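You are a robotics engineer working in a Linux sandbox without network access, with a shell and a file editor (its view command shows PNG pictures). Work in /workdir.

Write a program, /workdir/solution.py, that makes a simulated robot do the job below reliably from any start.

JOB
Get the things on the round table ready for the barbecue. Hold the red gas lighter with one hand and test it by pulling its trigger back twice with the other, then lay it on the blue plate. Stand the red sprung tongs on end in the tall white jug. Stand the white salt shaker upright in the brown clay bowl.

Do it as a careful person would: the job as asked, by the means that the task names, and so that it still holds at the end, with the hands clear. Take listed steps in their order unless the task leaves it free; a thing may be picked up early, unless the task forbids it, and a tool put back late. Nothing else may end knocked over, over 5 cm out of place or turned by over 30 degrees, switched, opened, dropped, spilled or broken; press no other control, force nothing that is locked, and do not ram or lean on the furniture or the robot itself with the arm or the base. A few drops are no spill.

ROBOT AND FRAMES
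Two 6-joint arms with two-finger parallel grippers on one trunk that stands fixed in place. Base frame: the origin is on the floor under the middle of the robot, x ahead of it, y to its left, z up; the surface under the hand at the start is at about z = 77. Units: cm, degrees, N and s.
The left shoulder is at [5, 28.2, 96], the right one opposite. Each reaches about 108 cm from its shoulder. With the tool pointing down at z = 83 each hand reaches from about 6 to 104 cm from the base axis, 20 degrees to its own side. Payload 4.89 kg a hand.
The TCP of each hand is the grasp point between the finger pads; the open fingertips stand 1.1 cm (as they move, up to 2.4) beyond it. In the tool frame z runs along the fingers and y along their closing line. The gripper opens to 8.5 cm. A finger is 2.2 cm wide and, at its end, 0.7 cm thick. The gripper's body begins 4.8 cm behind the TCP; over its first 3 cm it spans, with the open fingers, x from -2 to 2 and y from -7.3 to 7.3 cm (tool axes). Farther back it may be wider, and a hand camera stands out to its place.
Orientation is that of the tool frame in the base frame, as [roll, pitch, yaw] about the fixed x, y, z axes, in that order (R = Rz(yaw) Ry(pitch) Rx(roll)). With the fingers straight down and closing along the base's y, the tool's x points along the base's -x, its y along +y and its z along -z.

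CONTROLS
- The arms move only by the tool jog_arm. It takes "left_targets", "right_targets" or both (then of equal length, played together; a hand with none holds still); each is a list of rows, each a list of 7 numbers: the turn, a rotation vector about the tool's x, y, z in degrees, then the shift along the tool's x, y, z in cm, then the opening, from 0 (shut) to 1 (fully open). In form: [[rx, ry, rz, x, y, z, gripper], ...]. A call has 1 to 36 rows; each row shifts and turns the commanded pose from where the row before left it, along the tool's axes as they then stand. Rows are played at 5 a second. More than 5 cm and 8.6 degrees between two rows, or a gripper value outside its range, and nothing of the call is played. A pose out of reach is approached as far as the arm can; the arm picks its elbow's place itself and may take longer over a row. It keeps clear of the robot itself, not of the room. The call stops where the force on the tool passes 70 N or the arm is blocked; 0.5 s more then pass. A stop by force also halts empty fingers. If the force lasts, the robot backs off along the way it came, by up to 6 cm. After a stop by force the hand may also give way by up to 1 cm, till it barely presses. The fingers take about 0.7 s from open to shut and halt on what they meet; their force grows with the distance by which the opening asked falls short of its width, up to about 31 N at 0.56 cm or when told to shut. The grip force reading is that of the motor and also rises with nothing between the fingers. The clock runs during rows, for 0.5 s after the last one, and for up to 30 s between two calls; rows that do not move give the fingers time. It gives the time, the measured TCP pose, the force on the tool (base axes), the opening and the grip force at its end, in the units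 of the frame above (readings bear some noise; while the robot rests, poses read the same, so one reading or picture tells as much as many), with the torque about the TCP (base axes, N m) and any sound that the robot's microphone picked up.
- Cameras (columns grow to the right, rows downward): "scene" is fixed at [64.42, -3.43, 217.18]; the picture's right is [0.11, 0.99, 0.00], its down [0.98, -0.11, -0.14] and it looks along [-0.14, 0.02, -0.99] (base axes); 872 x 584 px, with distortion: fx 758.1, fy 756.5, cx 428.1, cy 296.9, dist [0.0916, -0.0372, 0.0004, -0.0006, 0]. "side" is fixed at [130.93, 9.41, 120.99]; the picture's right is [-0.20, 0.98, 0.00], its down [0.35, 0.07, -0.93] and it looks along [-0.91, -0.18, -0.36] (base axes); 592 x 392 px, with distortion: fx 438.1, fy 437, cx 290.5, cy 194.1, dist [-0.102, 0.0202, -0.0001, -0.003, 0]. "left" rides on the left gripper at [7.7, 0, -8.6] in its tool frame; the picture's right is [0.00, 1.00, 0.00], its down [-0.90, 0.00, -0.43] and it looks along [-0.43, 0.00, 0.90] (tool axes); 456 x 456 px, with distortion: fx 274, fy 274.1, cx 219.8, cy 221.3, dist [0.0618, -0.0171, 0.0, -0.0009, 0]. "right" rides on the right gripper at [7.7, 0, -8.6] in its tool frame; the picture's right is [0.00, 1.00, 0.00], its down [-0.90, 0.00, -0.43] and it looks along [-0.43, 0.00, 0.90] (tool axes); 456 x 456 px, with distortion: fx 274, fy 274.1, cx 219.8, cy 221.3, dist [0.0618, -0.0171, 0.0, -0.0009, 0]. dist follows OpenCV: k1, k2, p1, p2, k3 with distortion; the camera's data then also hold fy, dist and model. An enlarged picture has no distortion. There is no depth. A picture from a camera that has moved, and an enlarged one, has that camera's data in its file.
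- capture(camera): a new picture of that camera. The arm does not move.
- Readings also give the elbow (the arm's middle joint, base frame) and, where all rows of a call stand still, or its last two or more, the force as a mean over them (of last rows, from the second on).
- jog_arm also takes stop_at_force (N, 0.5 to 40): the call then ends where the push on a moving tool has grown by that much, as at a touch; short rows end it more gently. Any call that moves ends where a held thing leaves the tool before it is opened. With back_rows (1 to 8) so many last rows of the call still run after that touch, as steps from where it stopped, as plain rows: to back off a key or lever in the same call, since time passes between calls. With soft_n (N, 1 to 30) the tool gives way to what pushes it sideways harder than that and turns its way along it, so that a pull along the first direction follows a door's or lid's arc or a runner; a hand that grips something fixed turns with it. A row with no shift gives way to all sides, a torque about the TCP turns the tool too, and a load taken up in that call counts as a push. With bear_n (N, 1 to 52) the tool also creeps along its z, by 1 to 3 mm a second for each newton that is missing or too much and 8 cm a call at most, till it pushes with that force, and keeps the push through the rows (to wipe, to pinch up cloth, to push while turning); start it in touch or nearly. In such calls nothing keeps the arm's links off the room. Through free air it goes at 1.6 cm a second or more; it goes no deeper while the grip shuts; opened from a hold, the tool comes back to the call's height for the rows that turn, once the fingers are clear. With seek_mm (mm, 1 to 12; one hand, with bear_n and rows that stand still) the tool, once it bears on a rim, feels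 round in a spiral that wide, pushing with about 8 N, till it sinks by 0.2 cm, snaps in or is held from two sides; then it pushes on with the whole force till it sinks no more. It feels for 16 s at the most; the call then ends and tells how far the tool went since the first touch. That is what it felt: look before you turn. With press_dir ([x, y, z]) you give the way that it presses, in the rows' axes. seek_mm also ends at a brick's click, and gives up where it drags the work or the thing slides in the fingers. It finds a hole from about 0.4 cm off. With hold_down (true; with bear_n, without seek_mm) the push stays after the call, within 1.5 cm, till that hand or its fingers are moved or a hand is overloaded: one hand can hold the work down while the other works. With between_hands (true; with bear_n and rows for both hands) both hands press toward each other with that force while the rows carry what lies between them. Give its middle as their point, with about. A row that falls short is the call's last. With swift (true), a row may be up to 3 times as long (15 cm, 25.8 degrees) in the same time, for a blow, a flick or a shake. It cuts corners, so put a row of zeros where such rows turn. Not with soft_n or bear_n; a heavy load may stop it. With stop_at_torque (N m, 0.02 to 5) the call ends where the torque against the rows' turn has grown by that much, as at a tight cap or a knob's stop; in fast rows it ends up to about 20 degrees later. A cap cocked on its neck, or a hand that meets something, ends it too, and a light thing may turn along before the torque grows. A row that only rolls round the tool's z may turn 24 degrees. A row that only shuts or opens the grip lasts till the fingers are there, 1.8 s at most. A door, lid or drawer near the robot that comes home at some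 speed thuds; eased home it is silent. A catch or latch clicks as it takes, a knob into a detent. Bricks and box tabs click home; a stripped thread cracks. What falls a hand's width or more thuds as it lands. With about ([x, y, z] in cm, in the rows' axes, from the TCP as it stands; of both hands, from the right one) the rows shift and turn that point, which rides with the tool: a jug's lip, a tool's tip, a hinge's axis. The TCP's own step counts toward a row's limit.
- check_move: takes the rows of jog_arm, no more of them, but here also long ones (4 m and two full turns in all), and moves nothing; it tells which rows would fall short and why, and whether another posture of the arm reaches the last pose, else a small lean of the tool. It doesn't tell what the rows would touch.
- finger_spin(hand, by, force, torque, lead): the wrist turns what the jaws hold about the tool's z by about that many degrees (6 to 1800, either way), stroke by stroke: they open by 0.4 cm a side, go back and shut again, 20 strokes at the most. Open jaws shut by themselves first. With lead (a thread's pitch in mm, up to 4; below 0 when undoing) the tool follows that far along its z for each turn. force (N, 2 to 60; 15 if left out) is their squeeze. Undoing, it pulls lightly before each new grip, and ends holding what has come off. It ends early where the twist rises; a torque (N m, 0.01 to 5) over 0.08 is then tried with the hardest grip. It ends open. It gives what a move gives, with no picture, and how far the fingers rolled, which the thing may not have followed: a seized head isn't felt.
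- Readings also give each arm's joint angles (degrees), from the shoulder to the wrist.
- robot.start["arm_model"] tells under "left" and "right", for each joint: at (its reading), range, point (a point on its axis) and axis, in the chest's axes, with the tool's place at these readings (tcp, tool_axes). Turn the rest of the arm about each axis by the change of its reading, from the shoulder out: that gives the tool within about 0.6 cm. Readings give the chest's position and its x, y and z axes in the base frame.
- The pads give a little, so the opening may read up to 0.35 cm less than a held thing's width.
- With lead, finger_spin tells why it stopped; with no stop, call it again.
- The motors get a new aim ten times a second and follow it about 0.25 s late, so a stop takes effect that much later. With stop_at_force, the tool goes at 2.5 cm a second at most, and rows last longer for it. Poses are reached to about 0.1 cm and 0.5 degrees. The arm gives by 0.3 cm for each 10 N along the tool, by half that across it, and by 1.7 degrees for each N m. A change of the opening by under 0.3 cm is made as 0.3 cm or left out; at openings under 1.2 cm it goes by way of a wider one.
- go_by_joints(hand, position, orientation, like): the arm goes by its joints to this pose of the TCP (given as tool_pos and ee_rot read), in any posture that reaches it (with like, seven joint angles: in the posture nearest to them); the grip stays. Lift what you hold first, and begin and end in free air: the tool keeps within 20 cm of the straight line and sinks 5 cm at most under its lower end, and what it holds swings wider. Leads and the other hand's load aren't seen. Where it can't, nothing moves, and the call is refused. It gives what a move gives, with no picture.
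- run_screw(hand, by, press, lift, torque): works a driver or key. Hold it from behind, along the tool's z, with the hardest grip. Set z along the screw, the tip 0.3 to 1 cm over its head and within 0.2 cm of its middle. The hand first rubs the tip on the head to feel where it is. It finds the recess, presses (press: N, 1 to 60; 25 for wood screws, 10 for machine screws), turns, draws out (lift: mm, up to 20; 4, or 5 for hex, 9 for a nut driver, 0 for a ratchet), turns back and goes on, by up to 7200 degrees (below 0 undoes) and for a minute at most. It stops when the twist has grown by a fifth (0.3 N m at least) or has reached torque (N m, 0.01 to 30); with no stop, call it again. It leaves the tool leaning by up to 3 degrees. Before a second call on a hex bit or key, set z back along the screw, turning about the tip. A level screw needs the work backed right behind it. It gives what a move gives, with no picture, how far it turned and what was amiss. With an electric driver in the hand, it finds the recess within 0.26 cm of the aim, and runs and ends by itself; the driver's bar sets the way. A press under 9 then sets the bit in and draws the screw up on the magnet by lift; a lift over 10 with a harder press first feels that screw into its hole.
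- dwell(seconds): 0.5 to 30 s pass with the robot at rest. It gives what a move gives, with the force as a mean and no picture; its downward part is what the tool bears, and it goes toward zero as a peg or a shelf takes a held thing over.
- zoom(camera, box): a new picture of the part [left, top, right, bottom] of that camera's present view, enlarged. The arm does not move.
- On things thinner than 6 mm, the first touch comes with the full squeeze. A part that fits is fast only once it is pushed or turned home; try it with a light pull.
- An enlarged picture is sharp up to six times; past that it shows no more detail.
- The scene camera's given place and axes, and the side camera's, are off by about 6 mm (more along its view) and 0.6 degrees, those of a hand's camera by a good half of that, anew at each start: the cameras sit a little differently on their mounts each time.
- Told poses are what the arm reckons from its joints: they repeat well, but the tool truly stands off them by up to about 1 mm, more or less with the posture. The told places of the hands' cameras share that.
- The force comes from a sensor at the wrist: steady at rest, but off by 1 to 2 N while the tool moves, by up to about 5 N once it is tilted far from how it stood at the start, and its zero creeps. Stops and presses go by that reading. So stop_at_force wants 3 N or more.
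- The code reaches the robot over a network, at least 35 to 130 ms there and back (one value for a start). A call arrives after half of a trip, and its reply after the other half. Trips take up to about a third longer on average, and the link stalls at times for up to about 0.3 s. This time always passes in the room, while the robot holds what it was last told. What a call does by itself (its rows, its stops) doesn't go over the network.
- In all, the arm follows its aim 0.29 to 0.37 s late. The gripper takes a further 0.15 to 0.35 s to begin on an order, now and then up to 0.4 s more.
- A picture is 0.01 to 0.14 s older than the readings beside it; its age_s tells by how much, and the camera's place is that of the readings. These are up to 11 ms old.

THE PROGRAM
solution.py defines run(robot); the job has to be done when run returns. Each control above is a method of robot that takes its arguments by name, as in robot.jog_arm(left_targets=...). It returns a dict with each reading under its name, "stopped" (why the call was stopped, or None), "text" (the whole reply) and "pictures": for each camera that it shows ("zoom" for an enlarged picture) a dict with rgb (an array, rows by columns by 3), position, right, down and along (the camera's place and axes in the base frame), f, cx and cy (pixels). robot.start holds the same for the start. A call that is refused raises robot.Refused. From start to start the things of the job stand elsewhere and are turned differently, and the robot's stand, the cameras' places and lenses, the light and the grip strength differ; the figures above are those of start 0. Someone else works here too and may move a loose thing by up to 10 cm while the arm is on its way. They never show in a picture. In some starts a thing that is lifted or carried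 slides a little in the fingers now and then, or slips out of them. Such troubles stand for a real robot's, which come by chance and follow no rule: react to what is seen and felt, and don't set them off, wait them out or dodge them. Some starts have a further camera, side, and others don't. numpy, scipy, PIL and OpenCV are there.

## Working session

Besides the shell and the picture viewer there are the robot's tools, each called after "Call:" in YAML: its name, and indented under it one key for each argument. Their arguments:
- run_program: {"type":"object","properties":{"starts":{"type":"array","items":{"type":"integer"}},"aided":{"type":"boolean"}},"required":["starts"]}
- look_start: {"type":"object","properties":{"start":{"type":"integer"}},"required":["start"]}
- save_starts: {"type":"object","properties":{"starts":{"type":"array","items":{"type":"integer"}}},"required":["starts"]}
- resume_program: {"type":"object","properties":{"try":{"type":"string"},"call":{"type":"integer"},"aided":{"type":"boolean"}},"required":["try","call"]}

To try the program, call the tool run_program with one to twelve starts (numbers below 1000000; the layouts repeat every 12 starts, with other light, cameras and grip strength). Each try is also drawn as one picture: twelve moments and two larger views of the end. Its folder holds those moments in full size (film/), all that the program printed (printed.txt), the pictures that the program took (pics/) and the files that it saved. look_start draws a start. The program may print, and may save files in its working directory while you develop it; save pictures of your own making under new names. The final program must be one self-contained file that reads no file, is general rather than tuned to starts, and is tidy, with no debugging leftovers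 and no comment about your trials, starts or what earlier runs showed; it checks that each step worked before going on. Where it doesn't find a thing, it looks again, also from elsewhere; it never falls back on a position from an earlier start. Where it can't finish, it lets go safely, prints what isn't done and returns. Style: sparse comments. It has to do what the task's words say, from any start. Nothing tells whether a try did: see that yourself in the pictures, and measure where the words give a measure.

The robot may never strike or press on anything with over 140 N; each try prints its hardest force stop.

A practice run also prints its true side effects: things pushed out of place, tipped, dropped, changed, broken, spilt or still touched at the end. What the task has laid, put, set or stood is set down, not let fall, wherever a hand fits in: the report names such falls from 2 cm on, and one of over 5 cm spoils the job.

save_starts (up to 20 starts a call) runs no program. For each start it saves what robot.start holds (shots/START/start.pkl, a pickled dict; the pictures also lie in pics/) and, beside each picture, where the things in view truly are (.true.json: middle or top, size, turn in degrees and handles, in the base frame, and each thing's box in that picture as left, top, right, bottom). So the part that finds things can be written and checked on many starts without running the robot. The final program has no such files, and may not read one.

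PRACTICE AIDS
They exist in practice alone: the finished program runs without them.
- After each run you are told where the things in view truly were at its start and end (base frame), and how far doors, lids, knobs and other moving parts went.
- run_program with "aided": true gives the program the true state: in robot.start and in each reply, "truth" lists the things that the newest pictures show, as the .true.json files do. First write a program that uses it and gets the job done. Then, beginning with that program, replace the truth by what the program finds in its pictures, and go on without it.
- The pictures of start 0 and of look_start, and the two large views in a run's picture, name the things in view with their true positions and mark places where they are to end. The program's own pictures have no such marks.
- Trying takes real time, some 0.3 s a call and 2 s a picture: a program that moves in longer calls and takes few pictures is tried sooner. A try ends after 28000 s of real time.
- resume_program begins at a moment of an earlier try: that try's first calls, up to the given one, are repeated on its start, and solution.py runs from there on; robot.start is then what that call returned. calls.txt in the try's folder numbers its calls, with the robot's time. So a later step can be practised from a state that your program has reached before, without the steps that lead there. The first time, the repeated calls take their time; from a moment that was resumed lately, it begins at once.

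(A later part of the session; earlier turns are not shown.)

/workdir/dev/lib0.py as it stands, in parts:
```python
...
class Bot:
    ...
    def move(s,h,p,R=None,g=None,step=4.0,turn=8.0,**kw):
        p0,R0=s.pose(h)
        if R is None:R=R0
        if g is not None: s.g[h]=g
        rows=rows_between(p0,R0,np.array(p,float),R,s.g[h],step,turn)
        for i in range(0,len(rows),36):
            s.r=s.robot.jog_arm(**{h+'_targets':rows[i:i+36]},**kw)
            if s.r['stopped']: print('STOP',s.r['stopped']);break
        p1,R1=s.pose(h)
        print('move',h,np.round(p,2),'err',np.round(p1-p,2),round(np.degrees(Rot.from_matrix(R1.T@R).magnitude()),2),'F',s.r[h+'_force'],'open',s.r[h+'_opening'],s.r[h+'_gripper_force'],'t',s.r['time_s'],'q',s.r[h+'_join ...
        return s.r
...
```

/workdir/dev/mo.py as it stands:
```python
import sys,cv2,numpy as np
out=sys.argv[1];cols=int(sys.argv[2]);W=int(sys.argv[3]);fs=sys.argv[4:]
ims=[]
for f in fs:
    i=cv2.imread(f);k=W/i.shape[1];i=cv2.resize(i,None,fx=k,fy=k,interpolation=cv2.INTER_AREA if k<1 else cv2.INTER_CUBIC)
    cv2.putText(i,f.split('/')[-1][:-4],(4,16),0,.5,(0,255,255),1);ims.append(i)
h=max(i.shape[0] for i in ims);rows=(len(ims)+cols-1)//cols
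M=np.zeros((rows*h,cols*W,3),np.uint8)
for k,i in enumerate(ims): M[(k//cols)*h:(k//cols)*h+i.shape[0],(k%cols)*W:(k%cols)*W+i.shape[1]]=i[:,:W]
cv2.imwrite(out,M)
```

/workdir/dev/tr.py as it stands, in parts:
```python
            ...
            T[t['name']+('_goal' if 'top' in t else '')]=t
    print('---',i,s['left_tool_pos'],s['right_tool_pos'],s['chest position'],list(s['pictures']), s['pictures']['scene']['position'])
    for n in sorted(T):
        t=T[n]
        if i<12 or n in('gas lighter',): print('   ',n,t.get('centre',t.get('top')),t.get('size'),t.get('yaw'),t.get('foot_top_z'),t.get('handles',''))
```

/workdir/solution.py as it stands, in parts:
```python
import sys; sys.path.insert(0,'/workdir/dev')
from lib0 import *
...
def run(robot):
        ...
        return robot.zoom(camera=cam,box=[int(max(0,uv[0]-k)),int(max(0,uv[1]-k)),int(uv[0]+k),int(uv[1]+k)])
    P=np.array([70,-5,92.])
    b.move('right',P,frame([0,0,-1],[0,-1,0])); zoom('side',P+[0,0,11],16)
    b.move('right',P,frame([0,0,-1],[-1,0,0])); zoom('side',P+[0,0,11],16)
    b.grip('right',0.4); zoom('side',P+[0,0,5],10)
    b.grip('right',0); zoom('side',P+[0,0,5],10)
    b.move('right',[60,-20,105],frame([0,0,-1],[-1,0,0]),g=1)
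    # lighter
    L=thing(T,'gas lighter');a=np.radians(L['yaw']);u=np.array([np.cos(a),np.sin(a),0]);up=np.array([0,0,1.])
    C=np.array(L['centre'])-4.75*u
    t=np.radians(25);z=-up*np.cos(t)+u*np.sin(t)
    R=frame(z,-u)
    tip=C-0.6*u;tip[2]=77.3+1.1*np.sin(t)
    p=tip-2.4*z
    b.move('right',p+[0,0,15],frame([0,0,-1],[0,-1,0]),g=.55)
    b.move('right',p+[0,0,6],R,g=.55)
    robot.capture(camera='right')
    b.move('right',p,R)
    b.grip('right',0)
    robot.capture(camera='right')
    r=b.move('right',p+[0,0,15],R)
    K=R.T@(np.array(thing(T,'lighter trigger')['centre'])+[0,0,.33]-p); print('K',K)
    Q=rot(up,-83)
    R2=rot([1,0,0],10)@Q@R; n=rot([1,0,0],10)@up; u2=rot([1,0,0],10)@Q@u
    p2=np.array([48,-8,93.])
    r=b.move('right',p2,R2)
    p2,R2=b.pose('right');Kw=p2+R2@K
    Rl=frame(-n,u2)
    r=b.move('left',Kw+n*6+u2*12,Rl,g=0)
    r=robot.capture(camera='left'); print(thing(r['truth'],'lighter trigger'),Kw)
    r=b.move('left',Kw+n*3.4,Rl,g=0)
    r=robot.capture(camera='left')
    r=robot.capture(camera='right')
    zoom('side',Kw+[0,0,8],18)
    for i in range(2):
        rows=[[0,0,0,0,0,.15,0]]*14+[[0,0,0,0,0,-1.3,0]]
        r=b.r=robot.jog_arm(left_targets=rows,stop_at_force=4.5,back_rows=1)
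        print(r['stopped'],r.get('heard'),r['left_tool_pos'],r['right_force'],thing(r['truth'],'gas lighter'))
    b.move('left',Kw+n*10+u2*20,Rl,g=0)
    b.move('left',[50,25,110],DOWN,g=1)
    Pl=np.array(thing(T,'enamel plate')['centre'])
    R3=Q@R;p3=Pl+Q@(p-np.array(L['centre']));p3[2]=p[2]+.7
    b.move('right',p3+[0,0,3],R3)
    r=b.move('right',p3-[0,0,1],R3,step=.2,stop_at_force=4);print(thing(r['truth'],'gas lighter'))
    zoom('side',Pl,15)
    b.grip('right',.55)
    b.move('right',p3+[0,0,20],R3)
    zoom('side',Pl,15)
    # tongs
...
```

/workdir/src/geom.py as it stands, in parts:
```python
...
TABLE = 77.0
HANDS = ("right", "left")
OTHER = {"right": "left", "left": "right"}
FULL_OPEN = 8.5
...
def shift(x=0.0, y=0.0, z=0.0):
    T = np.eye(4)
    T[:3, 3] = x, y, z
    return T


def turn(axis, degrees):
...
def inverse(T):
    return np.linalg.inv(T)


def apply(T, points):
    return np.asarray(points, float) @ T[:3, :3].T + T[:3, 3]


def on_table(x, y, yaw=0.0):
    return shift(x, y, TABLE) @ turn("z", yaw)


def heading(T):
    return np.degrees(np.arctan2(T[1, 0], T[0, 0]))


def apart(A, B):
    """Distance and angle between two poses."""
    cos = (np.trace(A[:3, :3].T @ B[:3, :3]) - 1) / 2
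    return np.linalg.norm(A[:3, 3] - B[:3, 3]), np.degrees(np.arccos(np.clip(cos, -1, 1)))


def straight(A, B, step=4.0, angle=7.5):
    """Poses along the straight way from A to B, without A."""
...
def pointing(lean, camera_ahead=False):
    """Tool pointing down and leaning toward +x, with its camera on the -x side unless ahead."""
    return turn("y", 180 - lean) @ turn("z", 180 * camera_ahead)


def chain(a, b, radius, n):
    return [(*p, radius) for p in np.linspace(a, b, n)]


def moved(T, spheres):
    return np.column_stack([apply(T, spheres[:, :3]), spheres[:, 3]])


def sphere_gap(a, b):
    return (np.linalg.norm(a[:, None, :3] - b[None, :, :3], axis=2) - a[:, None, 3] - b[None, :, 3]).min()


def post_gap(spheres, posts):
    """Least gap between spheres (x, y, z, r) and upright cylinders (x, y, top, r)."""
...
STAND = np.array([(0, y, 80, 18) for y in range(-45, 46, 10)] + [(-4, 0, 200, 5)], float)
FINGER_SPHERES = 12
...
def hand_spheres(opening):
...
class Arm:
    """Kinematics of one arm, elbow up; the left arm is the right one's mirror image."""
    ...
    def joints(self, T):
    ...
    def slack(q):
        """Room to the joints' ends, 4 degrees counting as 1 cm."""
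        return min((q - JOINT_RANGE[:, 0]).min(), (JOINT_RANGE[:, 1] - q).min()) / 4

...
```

```bash
cd /workdir; cat > src/body.py <<'E'


# ---------------------------------------------------------------- the things

TRIGGER = np.array([2.05, 0, 2.93])
TONGS_LENGTH, TONGS_SPREAD = 24.8, 3.3
JUG_FLOOR, JUG_HEIGHT, JUG_RADIUS = 0.4, 16.0, 5.1
BOWL_FLOOR, BOWL_HEIGHT, BOWL_RADIUS = 0.8, 6.1, 7.3
PLATE_HEIGHT, PLATE_RADIUS = 2.3, 10.9
SHAKER_HEIGHT = 7.7


def ring(radius, top, thickness, n):
    return [(radius * np.cos(a), radius * np.sin(a), top, thickness) for a in np.arange(n) * 2 * np.pi / n]


# Lighter: x from the middle of its body along the wand. Tongs: x from the hinge to the tips.
SPHERES = {
    "lighter": np.array(chain((-3.3, 0, 1.1), (3.3, 0, 1.1), 1.5, 5) + chain((5.5, 0, 1.1), (13.5, 0, 1.1), 0.7, 7)),
    "tongs": np.array([p for s in (-1, 1) for p in chain((-1, 0, 1.5), (24, s * TONGS_SPREAD, 1.5), 1.0, 15)]),
    "salt": np.array(chain((0, 0, 1.8), (0, 0, 6.0), 1.9, 4)),
}
SPHERES["pepper"] = SPHERES["salt"]
POSTS = {
    "plate": np.array(ring(10.2, PLATE_HEIGHT, 0.9, 40) + [(0, 0, 0.8, 10)]),
    "bowl": np.array(ring(6.9, BOWL_HEIGHT, 0.7, 36) + ring(5.6, 3.3, 0.8, 20) + [(0, 0, 1, 5)]),
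    "jug": np.array(ring(4.7, JUG_HEIGHT, 0.6, 28) + chain((6, 0, 14), (8.7, 0, 14), 1.0, 3)),
}


def posts_of(name, T):
    if name in POSTS:
        return moved(T, POSTS[name])
    spheres = moved(T, SPHERES[name])
    spheres[:, 2] += spheres[:, 3]
    return spheres


# ---------------------------------------------------------------- moving

AMPLE = 2.5


class Setback(Exception):
    """A step went otherwise than planned; the scene has to be looked at afresh."""


class Body:
    """The two arms, what they hold and what they must keep clear of."""

    def __init__(self, robot):
        self.robot, self.now = robot, robot.start
        self.arms = {hand: Arm(hand, robot.start) for hand in HANDS}
        self.asked = dict.fromkeys(HANDS, FULL_OPEN)
        self.loads = {}
        self.things = {}
        self.clutter = np.zeros((0, 4))

    def pose(self, hand):
        T = shift(*self.now[hand + "_tool_pos"])
        T[:3, :3] = Rotation.from_euler("xyz", self.now[hand + "_ee_rot"], degrees=True).as_matrix()
        return T

    def opening(self, hand):
        return self.now[hand + "_opening"]

    def spheres(self, hand, T=None):
        if T is None:
            T, q = self.pose(hand), np.delete(self.now[hand + "_joint angles"], 2)
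        else:
            q = self.arms[hand].joints(T)
        parts = self.arms[hand].spheres(q) + [moved(T, hand_spheres(self.opening(hand)))]
        if hand in self.loads:
            name, grasp = self.loads[hand]
            parts.append(moved(T @ inverse(grasp), SPHERES[name]))
        return np.vstack(parts)

    def gauge(self, hand, opening=None, skip=(), load=True, other=None, extra=()):
        """A function that tells how much room, in cm, the arm has at a pose."""
        arm, held = self.arms[hand], [name for name, _ in self.loads.values()]
        shape = hand_spheres(self.opening(hand) if opening is None else opening)
        cargo = np.zeros((0, 4))
        if load and hand in self.loads:
            name, grasp = self.loads[hand]
            cargo = moved(inverse(grasp), SPHERES[name])
        posts = np.vstack([STAND, *extra] + [posts_of(name, T) for name, T in self.things.items()
                                             if name not in skip and name not in held])
        other = self.spheres(OTHER[hand]) if other is None else other

        def room(T):
            q = arm.joints(T)
            if q is None:
                return -np.inf
            upper, fore, wrist = arm.spheres(q)
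            tool = moved(T, np.vstack([shape, cargo]))
            every = np.vstack([tool, upper[3:], fore, wrist])
            low = every[:, 2] - every[:, 3] - TABLE
            low[:FINGER_SPHERES] += AMPLE
            near = every[low < posts[len(STAND):, 2].max(initial=TABLE) - TABLE + 2 * AMPLE + 2]
            return min(arm.slack(q), low.min(), 80 - (abs(every[:, 1]) + every[:, 3]).max(),
                       post_gap(every, STAND), post_gap(near, posts) if len(near) else np.inf,
                       sphere_gap(every, other), sphere_gap(tool, upper), sphere_gap(tool, fore[:-2]) + 1,
                       max(post_gap(every, self.clutter) + 1, 0.6))
        return room

    def within_reach(self, hand, T):
        """The pose, drawn toward the arm's base as far as the elbow needs."""
        arm = self.arms[hand]
        inward = (arm.base - T[:3, 3]) * (1, 1, 0)
        for distance in np.arange(0, 40, 0.5):
            drawn = shift(*inward * distance / np.linalg.norm(inward)) @ T
            q = arm.joints(drawn)
            if q is not None and q[2] > 14:
                return drawn
        return T

    def ways(self, hand, start, goal):
        """Ways from start to goal, the low and direct ones first."""
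        arm = self.arms[hand]

        def raised(T, z):
            return self.within_reach(hand, shift(z=z - T[2, 3]) @ T) if z > T[2, 3] else T

        low = min(start[2, 3], goal[2, 3])
        stops = [[start, goal]]
        stops += [[raised(start, z), raised(goal, z)] for z in low + np.array([3, 6, 10, 15, 21, 28, 36, 45])]
        random = np.random.default_rng(0)
        for _ in range(40):
            a, b = (raised(T, low + random.uniform(0, 35)) for T in (start, goal))
            qa, qb = arm.joints(a), arm.joints(b)
            if qa is not None and qb is not None:
                q = qa + (qb - qa) * random.uniform(0, 1, 6) + random.uniform(-1, 1, 6) * (25, 25, 20, 20, 20, 0)
                stops.append([a, arm.pose(q), b])
        for points in stops:
            for link in (straight, arm.by_joints):
                legs = [link(a, b) for a, b in zip(points, points[1:])]
                if all(legs):
                    yield (straight(start, points[0]) if points[0] is not start else []) + sum(legs, []) + \
                        (straight(points[-1], goal) if points[-1] is not goal else [])

    def route(self, hand, goal):
        room, start, arm = self.gauge(hand), self.pose(hand), self.arms[hand]
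        at_start, at_goal = room(start), room(goal)
        if at_goal < 0:
            return None
        upright = None
        if hand in self.loads and self.loads[hand][0] == "salt":
            upright = inverse(self.loads[hand][1])[:3, 2]
            least = min(start[2, :3] @ upright, goal[2, :3] @ upright) - 0.1
        best, best_path = -np.inf, None
        for path in self.ways(hand, start, goal):
            worst, last = np.inf, arm.joints(start)
            for T in path:
                q = arm.joints(T)
                if q is None or (last is not None and abs(q - last).max() > 30) or worst <= best:
                    break
                if upright is not None and T[2, :3] @ upright < least:
                    break
                need = min(AMPLE, at_start + 0.1 * sum(apart(T, start)), at_goal + 0.1 * sum(apart(T, goal)))
                worst, last = min(worst, room(T) - need), q
            else:
                if worst > best:
                    best, best_path = worst, path
                if best > -0.3:
                    break
        return best_path if best > -1.8 else None

    def play(self, hand, path, **options):
        """Move through the poses; tells why the arm stopped short, if it did."""
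        for first in range(0, len(path), 36):
            rows, last = [], self.pose(hand)
            for T in path[first:first + 36]:
                for part in straight(last, T, 4.9, 8.5):
                    step, last = inverse(last) @ part, part
                    vec = Rotation.from_matrix(step[:3, :3]).as_rotvec(degrees=True)
                    rows.append([*map(float, vec), *map(float, step[:3, 3]), self.asked[hand] / FULL_OPEN])
            for i in range(0, len(rows), 36):
                self.now = self.robot.jog_arm(**{hand + "_targets": rows[i:i + 36]}, **options)
                self.check_loads()
                if self.now["stopped"]:
                    return self.now["stopped"]
        return None

    def check_loads(self):
        for hand, (name, _) in list(self.loads.items()):
            if self.opening(hand) < EMPTY[name]:
                del self.loads[hand]
                self.things.pop(name, None)
                raise Setback(f"the {name} slipped out of the {hand} hand")

    def follow(self, hand, path):
        stopped = self.play(hand, path)
        if stopped:
            raise Setback(f"the {hand} arm was held up: {stopped}")
        distance, angle = apart(self.pose(hand), path[-1])
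        if distance > 1.5 or angle > 6:
            raise Setback(f"the {hand} arm fell short of its aim")

    def slide(self, hand, goal, step=3.0):
        self.follow(hand, straight(self.pose(hand), goal, step))

    def go(self, hand, goal):
        distance, angle = apart(self.pose(hand), goal)
        if distance < 0.3 and angle < 1.5:
            return
        path = self.route(hand, goal)
        if path is None:
            raise Setback(f"no clear way for the {hand} arm")
        self.follow(hand, path)

    def feel(self, hand, goal, force=4.0, step=0.25):
        """Move slowly toward the goal; tells whether something was touched on the way."""
        return bool(self.play(hand, straight(self.pose(hand), goal, step), stop_at_force=force))

    def grip(self, hand, opening):
        self.asked[hand] = float(opening)
        self.now = self.robot.jog_arm(**{hand + "_targets": [[0, 0, 0, 0, 0, 0, self.asked[hand] / FULL_OPEN]]})

    def rest_pose(self, hand):
        return shift(38, self.arms[hand].base[1], 114) @ pointing(0)

    def park(self, hand):
        self.go(hand, self.rest_pose(hand))


EMPTY = {"lighter": 1.2, "tongs": 0.3, "salt": 1.5}
E
cat > dev/aided1.py <<'E'
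import sys; sys.path.insert(0,'/workdir/dev')
exec(open('/workdir/src/geom.py').read()); exec(open('/workdir/src/body.py').read())
import pickle
NAMES={'gas lighter':'lighter','tongs':'tongs','salt shaker':'salt','pepper shaker':'pepper','enamel plate':'plate','clay bowl':'bowl','jug':'jug'}
class Spy:
    def __init__(s,robot):
        s.r=robot;s.start=robot.start;s.Refused=robot.Refused;s.truth={};s.n=0;s.note(robot.start,'start');s.body=None
    def note(s,r,what):
        for t in r.get('truth') or []:
            if 'centre' in t:
                n=t['name'];old=s.truth.get(n)
                held=[l[0] for l in s.body.loads.values()] if getattr(s,'body',None) else []
                if old and n in NAMES and NAMES[n] not in held and np.linalg.norm(np.subtract(old['centre'],t['centre']))>0.25:
                    print('   ** MOVED',n,old['centre'],old['yaw'],'->',t['centre'],t['yaw'],t['tilt'],'call',s.n,what,r.get('left_tool_pos'),r.get('right_tool_pos'))
                s.truth[n]=t
                if n in NAMES and NAMES[n] in held and 'left_tool_pos' in r:
                    h=[h for h in s.body.loads if s.body.loads[h][0]==NAMES[n]][0]
                    T=shift(*r[h+'_tool_pos']);T[:3,:3]=Rotation.from_euler('xyz',r[h+'_ee_rot'],degrees=True).as_matrix()
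                    print('   in hand',n,apply(inverse(T),t['centre']).round(2),'tilt',t['tilt'],'z',t['foot_top_z'],'open',r[h+'_opening'],r[h+'_gripper_force'],'F',r[h+'_force'],'t',r['time_s'],'call',s.n)
        if r.get('heard'): print('   heard',r['heard'],'call',s.n)
        if r.get('stopped'): print('   stopped:',r['stopped'][:110])
    def __getattr__(s,k):
        f=getattr(s.r,k)
        def g(**kw):
            r=f(**kw);s.n+=1;s.note(r,k);return r
        return g
def true_pose(t):
    n=NAMES[t['name']];T=on_table(*t['centre'][:2],t['yaw'])
    return T@shift({'lighter':-4.75,'tongs':-11.4,'jug':-2.15}.get(n,0))
BACK=9
def low_grasp(x,lean,ahead): return shift(x,0,0.3+1.1*np.sin(np.radians(lean)))@pointing(lean,ahead)@shift(z=-2.4)
GRASPS={'lighter':[(abs(l-30)/40,low_grasp(-0.6,l,False),5.2) for l in (30,20,10,0)],
 'tongs':[(abs(l-25)/40,low_grasp(7,l,a),5.8) for l in (5,15,25,35,45) for a in (False,True)],
 'salt':[(l/60,turn('z',y)@shift(z=5.2)@pointing(l,a)@shift(z=-0.8),6.5) for l in (0,15,30,40,47,54) for a in (False,True) for y in range(0,360,10)]}
RISE={'lighter':4,'tongs':18,'salt':8}
class Job(Body):
    def refresh(s):
        for n,t in s.robot.truth.items():
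            if n in NAMES and (t['tilt']<12 or n!='tongs'): s.things[NAMES[n]]=true_pose(t)
    def look(s,hand,P,d=28):
        room=s.gauge(hand);az=np.degrees(np.arctan2(*(P-s.arms[hand].base)[1::-1]))
        c=[(l/20+abs(a)/60,shift(*P)@turn('z',az+a)@pointing(l)@shift(z=-d)) for l in (0,15,30,45,60) for a in (0,-30,30)]
        T=max(c,key=lambda e:min(room(e[1]),AMPLE)-e[0]/3)[1]
        s.go(hand,T);s.robot.capture(camera=hand);s.refresh()
    def goals(s,name):
        if name=='lighter': return [shift(*s.things['plate'][:2,3],TABLE+1.4)@turn('z',y)@shift(-4.5) for y in range(0,360,15)]
        if name=='tongs': return [shift(*s.things['jug'][:2,3],TABLE+JUG_FLOOR)@turn('z',y)@shift(1.1)@turn('y',82)@shift(-TONGS_LENGTH,0,-1.5) for y in range(0,360,10)]
        return [shift(*s.things['bowl'][:2,3],TABLE+BOWL_FLOOR)@turn('z',y) for y in range(0,360,10)]
    def best_goal(s,hand,name,grasp,opening,q0):
        room=s.gauge(hand,opening,skip=(name,),load=False,other=s.spheres(OTHER[hand],s.rest_pose(OTHER[hand])));best=(-np.inf,None)
        for G in s.goals(name):
            T=G@grasp;m=min(AMPLE,room(T))
            if m<=best[0]: continue
            m=min(m,room(shift(z=RISE[name])@T),room(T@shift(z=-6)))-abs(s.arms[hand].joints(T)-q0)[3:].sum()/300
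            if m>best[0]: best=(m,T)
        return best
    def plan(s,name):
        picks=[]
        for hand in HANDS:
            other=s.spheres(OTHER[hand],s.rest_pose(OTHER[hand]))
            room=s.gauge(hand,GRASPS[name][0][2],skip=(name,),other=other)
            for cost,g,o in GRASPS[name]:
                T=s.things[name]@g;m=min(AMPLE,room(T))
                if m>0: picks.append((min(m,room(T@shift(z=-BACK)),room(T@shift(z=-BACK/2))),cost+np.linalg.norm(T[:2,3]-s.arms[hand].base[:2])/200,hand,g,o))
        picks.sort(key=lambda p:p[1]-p[0]);best=(-np.inf,)
        for m,cost,hand,g,o in picks[:60]:
            if m-cost<=best[0]: break
            v,T=s.best_goal(hand,name,g,o,s.arms[hand].joints(s.things[name]@g))
            if min(m,v)-cost>best[0]: best=(min(m,v)-cost,hand,g,o,m,v)
        print('plan',name,best[1],'lean',np.degrees(np.arccos(-best[2][2,2])).round(),'margins',np.round(best[4:],2),s.arms[best[1]].joints(s.things[name]@best[2]).round())
        return best[1:4]
    def pick(s,name):
        for attempt in range(4):
            hand,g,o=s.plan(name);s.park(OTHER[hand])
            s.look(hand,apply(s.things[name],{'tongs':(11,0,1.5),'lighter':(0,0,2),'salt':(0,0,5)}[name]))
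            hand,g,o=s.plan(name);s.park(OTHER[hand]);s.grip(hand,o);T=s.things[name]@g
            s.go(hand,T@shift(z=-BACK));s.robot.capture(camera=hand);s.refresh()
            if apart(T,s.things[name]@g)[0]>0.5: continue
            s.slide(hand,T@shift(z=-4.5));s.robot.capture(camera=hand);s.refresh()
            if apart(T,s.things[name]@g)[0]>0.5: s.slide(hand,T@shift(z=-BACK));continue
            s.feel(hand,T,5,0.4);s.grip(hand,0);print('width',s.opening(hand))
            s.loads[hand]=(name,inverse(s.things[name])@s.pose(hand));s.grip(hand,0);s.robot.capture(camera=hand)
            s.slide(hand,s.within_reach(hand,shift(z=4)@s.pose(hand)),1.5)
            return hand,o
    def place(s,hand,name,o):
        for i in range(3):
            s.refresh();g=s.loads[hand][1]
            v,T=s.best_goal(hand,name,g,o,s.arms[hand].joints(s.pose(hand)));print('goal',round(v,2),s.arms[hand].joints(T).round())
            before=s.goals(name)[0];s.go(hand,shift(z=RISE[name])@T);s.robot.capture(camera=hand);s.robot.capture(camera='scene');s.refresh()
            if apart(before,s.goals(name)[0])[0]<.3:break
        s.slide(hand,shift(z=2)@T,1.5)
        hit=s.feel(hand,shift(z=-2.5)@T,3.5,.2);print('touch',hit,'at',round(s.pose(hand)[2,3]-T[2,3],2))
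        s.robot.capture(camera=hand)
        del s.loads[hand];s.grip(hand,o);T=s.pose(hand)
        s.slide(hand,T@shift(z=-7),1.5);s.robot.capture(camera=hand);s.refresh()
        s.things.pop(name,None)
        if name=='tongs': s.things['tongs']=T@inverse(g)
        s.slide(hand,s.within_reach(hand,shift(z=6)@s.pose(hand)))
        s.look(hand,(T@inverse(g))[:3,3],26 if name!='tongs' else 16)
        s.park(hand)
    def test(s,hand):
        g=s.loads[hand][1];poker=OTHER[hand];s.grip(poker,0)
        def poke(lean): return shift(*TRIGGER)@shift(0.35)@pointing(-lean,True)@shift(-1.1,0,-2.4)
        holder=moved(g,hand_spheres(2.6))
        lean=next(l for l in range(10,70,5) if sphere_gap(moved(shift(z=-.5)@poke(l),hand_spheres(0))[FINGER_SPHERES:],holder)>1.5);P=poke(lean)
        best=(-np.inf,);room=s.gauge(hand);side=90*s.arms[hand].mirror[1]
        for x,y,z,yaw in itertools.product((42,52,62),(0,-10,10),(86,92,100),(0,-25,25)):
            L=shift(x,y,z)@turn('z',side+yaw);cost=(z-86)/15+abs(yaw)/100+np.hypot(*(L-s.pose(hand))[:2,3])/60
            m=min(AMPLE,room(L@g))
            if m-cost<=best[0]: continue
            r2=s.gauge(poker,other=np.vstack(s.arms[hand].spheres(s.arms[hand].joints(L@g))))
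            m=min(m,r2(L@P),r2(L@shift(z=8)@P))
            if m-cost>best[0]: best=(m-cost,L,m)
        L=best[1];print('station',L[:3,3],heading(L).round(),'lean',lean,best[2])
        s.go(hand,L@g);L=s.pose(hand)@inverse(g)
        s.go(poker,L@shift(z=9)@P@shift(z=-3));s.robot.capture(camera=poker);s.robot.capture(camera=hand)
        print('trigger',apply(inverse(L),s.robot.truth['lighter trigger']['centre']).round(2))
        s.slide(poker,L@shift(z=3)@P);s.robot.capture(camera=poker)
        for i in range(2):
            s.slide(poker,L@shift(z=1)@P,1)
            hit=s.feel(poker,L@shift(z=-1.5)@P,4,.1)
            print('press',hit,apply(inverse(L),apply(s.pose(poker)@inverse(P),(0,0,0))).round(2),s.now.get('heard'),s.now[poker+'_force'],s.robot.truth['lighter trigger']['now'])
        s.slide(poker,L@shift(z=9)@P@shift(z=-3));s.park(poker);s.grip(poker,FULL_OPEN)
def run(robot):
    spy=Spy(robot);j=Job(spy);spy.body=j;j.refresh()
    for h in HANDS:j.park(h)
    spy.capture(camera='scene');j.refresh()
    if 'jug' not in j.things: j.look('left',np.array([90,10,90.]))
    for name in ('lighter','tongs','salt'):
        for k in range(3):
            try:
                if name=='tongs':
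                    h=min(HANDS,key=lambda h:np.linalg.norm(j.things['jug'][:3,3]-j.arms[h].base));j.look(h,j.things['jug'][:3,3]+(0,0,16),22)
                hand,o=j.pick(name)
                if name=='lighter': j.test(hand)
                j.place(hand,name,o);break
            except Setback as e:
                print('SETBACK',e)
                if j.loads: return
                for h in HANDS:j.slide(h,j.within_reach(h,shift(z=5)@j.pose(h)))
                for h in HANDS:j.park(h)
                spy.capture(camera='scene');j.refresh();t=spy.truth[[k for k in NAMES if NAMES[k]==name][0]];print(t)
                if t['tilt']>12: break
    spy.capture(camera='scene')
    for n in ('gas lighter','tongs','salt shaker'): print('END',spy.truth[n])
E
cp dev/aided1.py solution.py
```

```text
(no output)
```

Call:
run_program:
  starts: [0]
  aided: true

```text
start 0: the program crashed; ended at 0 s after 0 calls; force stops 0; side effects: none; picture: runs/006_start0/film.png
truly, at the start (base frame, cm): gas lighter middle [34.1, -5.0, 78.1], turned 173.0 degrees; lighter trigger middle [36.8, -5.4, 79.6], slid to -0.0 (shut 0.0, open 0.4); enamel plate middle [52.6, -29.0, 78.1], turned -167.0 degrees; tongs middle [38.1, 11.2, 78.5], turned -146.0 degrees; jug top [53.3, 29.8, 77.4], turned 159.0 degrees; salt shaker middle [81.8, -14.0, 80.8], turned -100.0 degrees; clay bowl middle [62.8, 6.6, 80.1], turned 69.0 degrees; jug middle [51.3, 30.6, 85.0], turned 159.0 degrees; tea sachet middle [85.7, 21.8, 80.1], turned 110.0 degrees
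truly, at the end (base frame, cm): gas lighter middle [34.1, -5.0, 78.1], turned 173.0 degrees; lighter trigger middle [36.8, -5.4, 79.6], slid to -0.0 (shut 0.0, open 0.4); enamel plate middle [52.6, -29.0, 78.1], turned -167.0 degrees; tongs middle [38.1, 11.2, 78.5], turned -146.0 degrees; jug top [53.3, 29.8, 77.4], turned 159.0 degrees; salt shaker middle [81.8, -14.0, 80.8], turned -100.0 degrees; clay bowl middle [62.8, 6.6, 80.1], turned 69.0 degrees; jug middle [51.3, 30.6, 85.0], turned 159.0 degrees; tea sachet middle [85.7, 21.8, 80.1], turned 110.0 degrees
truly, parts that move: lighter trigger slides from 0 (shut) to 4 (open) mm: -0 at the start, -0 to -0 on the way, -0 at the end
Traceback (most recent call last):
  File "solution.py", line 125, in run
    spy=Spy(robot);j=Job(spy);spy.body=j;j.refresh()
  File "solution.py", line 7, in __init__
    s.r=robot;s.start=robot.start;s.Refused=robot.Refused;s.truth={};s.n=0;s.note(robot.start,'start');s.body=None
                                                                           ~~~~~~^^^^^^^^^^^^^^^^^^^^^
  File "solution.py", line 12, in note
    held=[l[0] for l in s.body.loads.values()] if getattr(s,'body',None) else []
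                        ^^^^^^^^^^^^
AttributeError: 'function' object has no attribute 'loads'
```

```bash
cd /workdir; R=$(ls -d runs/* | tail -1); cut -c1-200 $R/printed.txt | awk '!/in hand/ || (++n%3==1)' | head -90
```

```text
Traceback (most recent call last):
  File "solution.py", line 125, in run
    spy=Spy(robot);j=Job(spy);spy.body=j;j.refresh()
  File "solution.py", line 7, in __init__
    s.r=robot;s.start=robot.start;s.Refused=robot.Refused;s.truth={};s.n=0;s.note(robot.start,'start');s.body=None
                                                                           ~~~~~~^^^^^^^^^^^^^^^^^^^^^
  File "solution.py", line 12, in note
    held=[l[0] for l in s.body.loads.values()] if getattr(s,'body',None) else []
                        ^^^^^^^^^^^^
AttributeError: 'function' object has no attribute 'loads'
```

```bash
cd /workdir; sed -i "s/s.n=0;s.note(robot.start,'start');s.body=None/s.n=0;s.body=None;s.note(robot.start,'start')/" dev/aided1.py; cp dev/aided1.py solution.py
```

```text
(no output)
```

Call:
run_program:
  starts: [0]
  aided: true

```text
start 0: the program ran to its end; ended at 161 s after 103 calls; force stops 0; side effects: none; picture: runs/007_start0/film.png
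truly, at the start (base frame, cm): gas lighter middle [34.1, -5.0, 78.1], turned 173.0 degrees; lighter trigger middle [36.8, -5.4, 79.6], slid to -0.0 (shut 0.0, open 0.4); enamel plate middle [52.6, -29.0, 78.1], turned -167.0 degrees; tongs middle [38.1, 11.2, 78.5], turned -146.0 degrees; jug top [53.3, 29.8, 77.4], turned 159.0 degrees; salt shaker middle [81.8, -14.0, 80.8], turned -100.0 degrees; clay bowl middle [62.8, 6.6, 80.1], turned 69.0 degrees; jug middle [51.3, 30.6, 85.0], turned 159.0 degrees; tea sachet middle [85.7, 21.8, 80.1], turned 110.0 degrees
truly, at the end (base frame, cm): gas lighter middle [52.7, -28.8, 79.3], turned 60.0 degrees; lighter trigger middle [51.3, -31.1, 80.8], slid to -0.0 (shut 0.0, open 0.4); enamel plate middle [52.6, -29.0, 78.1], turned -167.0 degrees; tongs middle [54.1, 28.6, 90.8], turned 10.0 degrees; salt shaker middle [62.8, 6.6, 81.3], turned -80.0 degrees; clay bowl middle [62.8, 6.6, 80.1], turned 69.0 degrees; jug middle [51.4, 30.4, 85.0], turned 160.0 degrees
truly, parts that move: lighter trigger slides from 0 (shut) to 4 (open) mm: -0 at the start, -0 to 3.8 on the way, -0 at the end
 now l
   ** MOVED tongs [38.2, 11.1, 78.5] -147.0 -> [37.7, 11.4, 78.5] -155.0 1 call 61 jog_arm [43.07, 14.53, 81.24] [38.13, -41.98, 113.98]
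width 1.4
   in hand tongs [4.46 0.38 5.11] tilt 1 z [77.0, 80.0] open 1.37 30.7 F [0.9, -0.5, 2.9] t 93.3 call 62
   in hand tongs [4.48 0.29 5.21] tilt 1 z [80.7, 84.0] open 1.37 30.9 F [0.5, -0.8, -2.3] t 94.7 call 64
goal 1.88 [ 21.  13. 135. 185. 137.  44.]
   in hand tongs [4.44 0.24 5.29] tilt 83 z [94.7, 122.2] open 1.37 30.9 F [-0.3, 3.0, 1.5] t 99.3 call 65
   in hand tongs [4.39 0.17 5.31] tilt 84 z [78.7, 106.1] open 1.37 30.4 F [-0.5, 3.7, 2.4] t 102.3 call 68
   in hand tongs [4.38 0.2  5.22] tilt 84 z [77.3, 104.8] open 1.37 30.6 F [0.6, 3.3, 3.1] t 104.9 call 69
   stopped: stopped in row 10 (left hand): the force on the tool changed by as much as was asked; the commanded pose now l
touch True at 0.62
   ** MOVED tongs [53.9, 30.5, 91.1] 168.0 -> [53.8, 28.4, 90.9] 38.0 91 call 71 jog_arm [52.46, 29.05, 97.58] [38.13, -41.98, 113.98]
   ** MOVED tongs [53.8, 28.4, 90.9] 38.0 -> [54.1, 28.6, 90.8] -132.0 90 call 72 jog_arm [47.98, 25.27, 101.4] [38.13, -41.98, 113.98]
plan salt right lean 0.0 margins [2.5  1.66] [ 11.  52.  61. 113.  90. -49.]
plan salt right lean 0.0 margins [2.5  1.66] [ 11.  52.  61. 113.  90. -49.]
width 3.76
   in hand salt shaker [0.   0.   2.05] tilt 0 z [77.0, 84.7] open 3.76 30.7 F [-0.4, 0.6, 0.5] t 141.7 call 87
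   in hand salt shaker [0.   0.02 2.06] tilt 0 z [81.0, 88.7] open 3.76 30.7 F [0.0, 0.3, -1.4] t 143.1 call 89
goal 1.62 [ 30.  43.  76. 119.  90. -50.]
   in hand salt shaker [-0.03 -0.03  2.08] tilt 0 z [85.7, 93.5] open 3.76 30.1 F [0.0, -0.6, -0.5] t 145.9 call 90
   in hand salt shaker [-0.02  0.    2.14] tilt 0 z [79.9, 87.6] open 3.76 31.1 F [-0.6, 0.0, -0.2] t 147.6 call 93
   in hand salt shaker [-0.    0.06  2.03] tilt 0 z [77.5, 85.2] open 3.76 31.1 F [-0.4, 0.3, 0.7] t 151.1 call 94
   stopped: stopped in row 15 (right hand): the force on the tool changed by as much as was asked; the commanded pose now 
touch True at -0.32
END {'name': 'gas lighter', 'centre': [52.7, -28.8, 79.3], 'size': [18.5, 2.6, 2.2], 'yaw': 60.0, 'tilt': 4, 'foot_top_z': [77.8, 80.7]}
END {'name': 'tongs', 'centre': [54.1, 28.6, 90.8], 'size': [26.9, 4.5, 3.0], 'yaw': 10.0, 'tilt': 90, 'foot_top_z': [77.4, 104.3], 'handles': [[53.2, 29.7, 94.0]]}
END {'name': 'salt shaker', 'centre': [62.8, 6.6, 81.3], 'size': [3.8, 3.7, 7.7], 'yaw': -80.0, 'tilt': 0, 'foot_top_z': [77.5, 85.2]}
```

```bash
cd /workdir; R=$(ls -d runs/* | tail -1); cut -c1-200 $R/printed.txt | awk '!/in hand/ || (++n%3==1)' | head -90
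```

```text
plan lighter right lean 30.0 margins [2.5  1.41] [  23.   28.  107.  109.   75. -153.]
plan lighter right lean 30.0 margins [2.5  1.41] [  23.   28.  107.  109.   75. -153.]
   ** MOVED gas lighter [34.1, -5.0, 78.1] 173.0 -> [32.2, -10.9, 78.1] 173.0 0 call 9 jog_arm [38.01, 41.97, 113.98] [42.88, -6.08, 83.9]
   ** MOVED gas lighter [32.2, -10.9, 78.1] 173.0 -> [32.0, -11.2, 78.1] 173.0 0 call 10 capture None None
   ** MOVED gas lighter [32.0, -11.2, 78.1] 173.0 -> [31.3, -13.3, 78.1] 172.0 0 call 11 jog_arm [38.01, 41.97, 113.98] [45.04, -6.36, 87.71]
plan lighter right lean 30.0 margins [2.5  1.38] [  18.   23.  116.  111.   78. -158.]
plan lighter right lean 30.0 margins [2.5  1.38] [  16.   21.  119.  112.   78. -159.]
width 2.59
   in hand gas lighter [-4.82  0.03  4.94] tilt 0 z [77.0, 79.2] open 2.59 30.8 F [-0.4, 2.5, 0.2] t 33.5 call 21
station [ 42. -10.  86.] 90.0 lean 25 2.5
   in hand gas lighter [-4.75  0.09  4.98] tilt 0 z [86.0, 88.3] open 2.59 31.3 F [-1.4, 1.0, -0.5] t 39.6 call 25
trigger [1.92 0.05 2.53]
   in hand gas lighter [-4.75  0.07  4.95] tilt 0 z [86.0, 88.2] open 2.59 30.7 F [-0.7, 1.3, -0.3] t 45.5 call 31
   heard click call 32
   stopped: stopped in row 19 (left hand): the force on the tool changed by as much as was asked; the commanded pose now l
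press True [-0.03  0.   -0.52] click [-0.1, -0.6, 2.9] 0.38
   in hand gas lighter [-4.77  0.03  4.92] tilt 0 z [85.8, 88.0] open 2.59 31.1 F [-0.3, 0.8, -1.9] t 55.4 call 34
   heard click call 34
   stopped: stopped in row 19 (left hand): the force on the tool changed by as much as was asked; the commanded pose now l
press True [-0.03 -0.01 -0.58] click [-0.5, -0.8, 2.0] 0.29
   in hand gas lighter [-4.81  0.03  4.89] tilt 0 z [85.9, 88.1] open 2.59 30.9 F [-0.3, 1.1, 0.4] t 62.3 call 37
goal 1.39 [-26.  12. 144. 159.  60. -85.]
   in hand gas lighter [-4.74  0.02  4.97] tilt 0 z [78.4, 80.7] open 2.59 30.6 F [0.1, 0.3, 0.7] t 68.8 call 42
   stopped: stopped in row 12 (right hand): the force on the tool changed by as much as was asked; the commanded pose now 
touch True at 0.05
plan tongs left lean 25.0 margins [2.18 1.18] [ 11.  20. 122. 124.  73.  42.]
plan tongs left lean 25.0 margins [2.18 1.18] [ 11.  20. 122. 124.  73.  42.]
   stopped: stopped in row 11 (left hand): the force on the tool changed by as much as was asked; the commanded pose now l
   ** MOVED tongs [38.2, 11.1, 78.5] -147.0 -> [37.7, 11.4, 78.5] -155.0 1 call 61 jog_arm [43.07, 14.53, 81.24] [38.13, -41.98, 113.98]
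width 1.4
goal 1.88 [ 21.  13. 135. 185. 137.  44.]
   in hand tongs [4.44 0.24 5.29] tilt 83 z [94.7, 122.2] open 1.37 30.9 F [-0.3, 3.0, 1.5] t 99.3 call 65
   stopped: stopped in row 10 (left hand): the force on the tool changed by as much as was asked; the commanded pose now l
touch True at 0.62
   ** MOVED tongs [53.9, 30.5, 91.1] 168.0 -> [53.8, 28.4, 90.9] 38.0 91 call 71 jog_arm [52.46, 29.05, 97.58] [38.13, -41.98, 113.98]
   ** MOVED tongs [53.8, 28.4, 90.9] 38.0 -> [54.1, 28.6, 90.8] -132.0 90 call 72 jog_arm [47.98, 25.27, 101.4] [38.13, -41.98, 113.98]
plan salt right lean 0.0 margins [2.5  1.66] [ 11.  52.  61. 113.  90. -49.]
plan salt right lean 0.0 margins [2.5  1.66] [ 11.  52.  61. 113.  90. -49.]
width 3.76
   in hand salt shaker [0.   0.   2.05] tilt 0 z [77.0, 84.7] open 3.76 30.7 F [-0.4, 0.6, 0.5] t 141.7 call 87
goal 1.62 [ 30.  43.  76. 119.  90. -50.]
   in hand salt shaker [-0.02  0.    2.14] tilt 0 z [79.9, 87.6] open 3.76 31.1 F [-0.6, 0.0, -0.2] t 147.6 call 93
   stopped: stopped in row 15 (right hand): the force on the tool changed by as much as was asked; the commanded pose now 
touch True at -0.32
END {'name': 'gas lighter', 'centre': [52.7, -28.8, 79.3], 'size': [18.5, 2.6, 2.2], 'yaw': 60.0, 'tilt': 4, 'foot_top_z': [77.8, 80.7]}
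END {'name': 'tongs', 'centre': [54.1, 28.6, 90.8], 'size': [26.9, 4.5, 3.0], 'yaw': 10.0, 'tilt': 90, 'foot_top_z': [77.4, 104.3], 'handles': [[53.2, 29.7, 94.0]]}
END {'name': 'salt shaker', 'centre': [62.8, 6.6, 81.3], 'size': [3.8, 3.7, 7.7], 'yaw': -80.0, 'tilt': 0, 'foot_top_z': [77.5, 85.2]}
```

View /workdir/runs/007_start0/film.png

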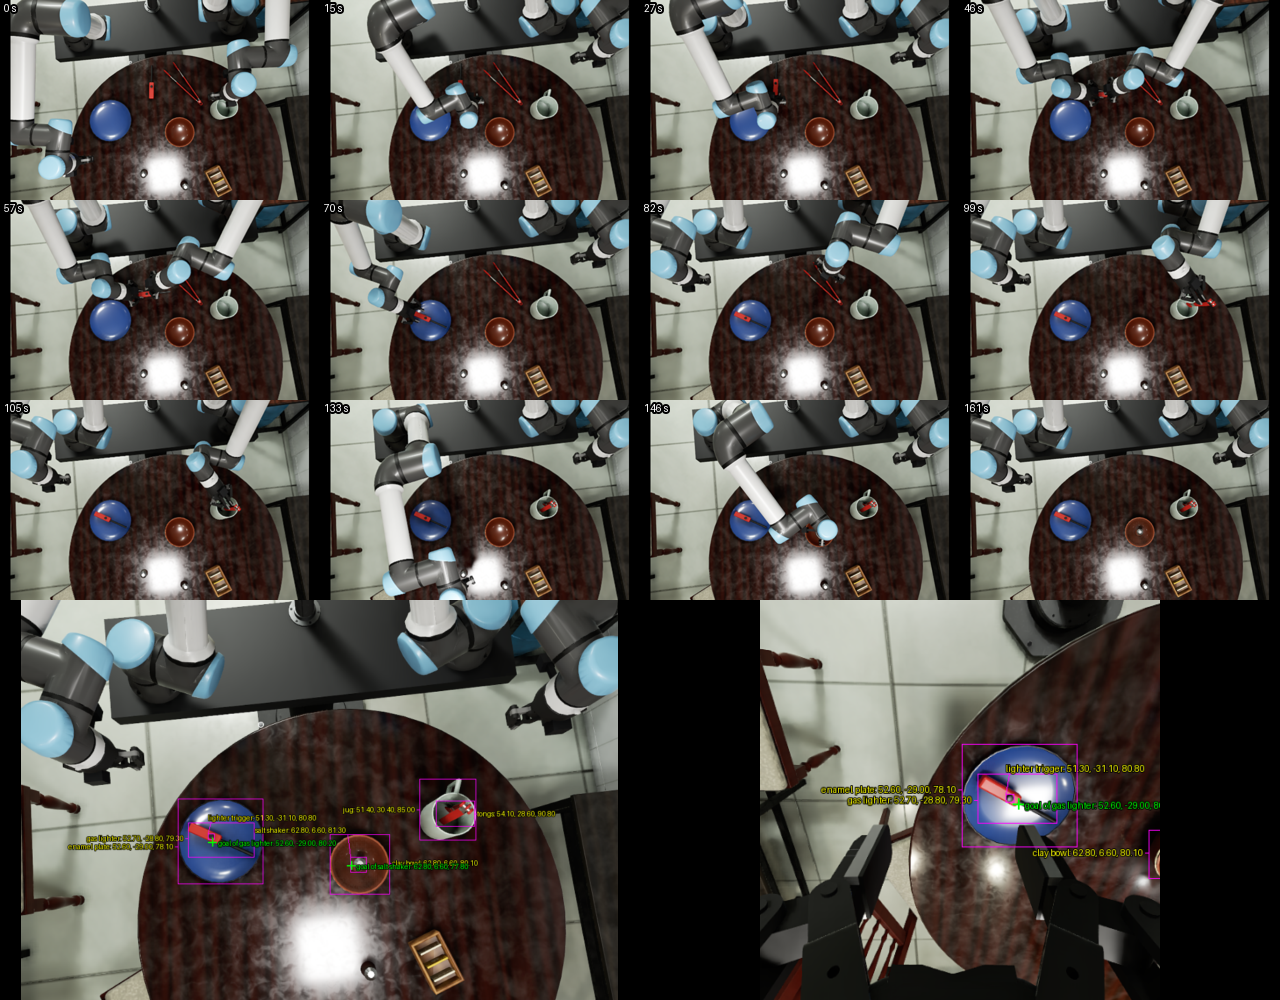

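```bash
cd /workdir; sed -n 7,16p runs/007_start0/calls.txt;  sed -n 56,63p runs/007_start0/calls.txt; ls runs/007_start0/film
```

```text
7 13.9 s jog_arm
8 13.9 s capture
9 15.1 s jog_arm
10 15.1 s capture
11 16.2 s jog_arm
12 21.1 s jog_arm
13 21.1 s capture
14 22.4 s jog_arm
15 26.7 s jog_arm
16 26.8 s capture
56 86.7 s jog_arm
57 86.7 s capture
58 87.8 s jog_arm
59 87.9 s capture
60 90.7 s jog_arm
61 92.4 s jog_arm
62 93.3 s jog_arm
63 93.3 s capture
00_0s.png
01_15s.png
02_27s.png
03_46s.png
04_57s.png
05_70s.png
06_82s.png
07_99s.png
08_105s.png
09_133s.png
10_146s.png
11_161s.png
```

```bash
cd /workdir; R=runs/007_start0; ls $R/pics/*.png | xargs -n1 basename | tr '\n' ' '; python3 dev/mo.py dev/a.png 6 300 $(ls $R/pics/*_left.png $R/pics/*_right.png | sort | tail -n +3)
```

```text
000_left.png 000_right.png 000_scene.png 000_side.png 003_scene.png 005_right.png 009_right.png 012_right.png 016_right.png 020_right.png 022_right.png 027_right.png 033_left.png 034_right.png 036_left.png 049_right.png 050_scene.png 053_right.png 057_right.png 061_right.png 064_left.png 067_left.png 071_left.png 073_left.png 078_left.png 082_left.png 083_scene.png 087_left.png 090_left.png 094_left.png 098_right.png 102_right.png 104_right.png 109_right.png 112_right.png 113_scene.png 116_right.png 120_right.png 123_right.png 125_scene.png 
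```

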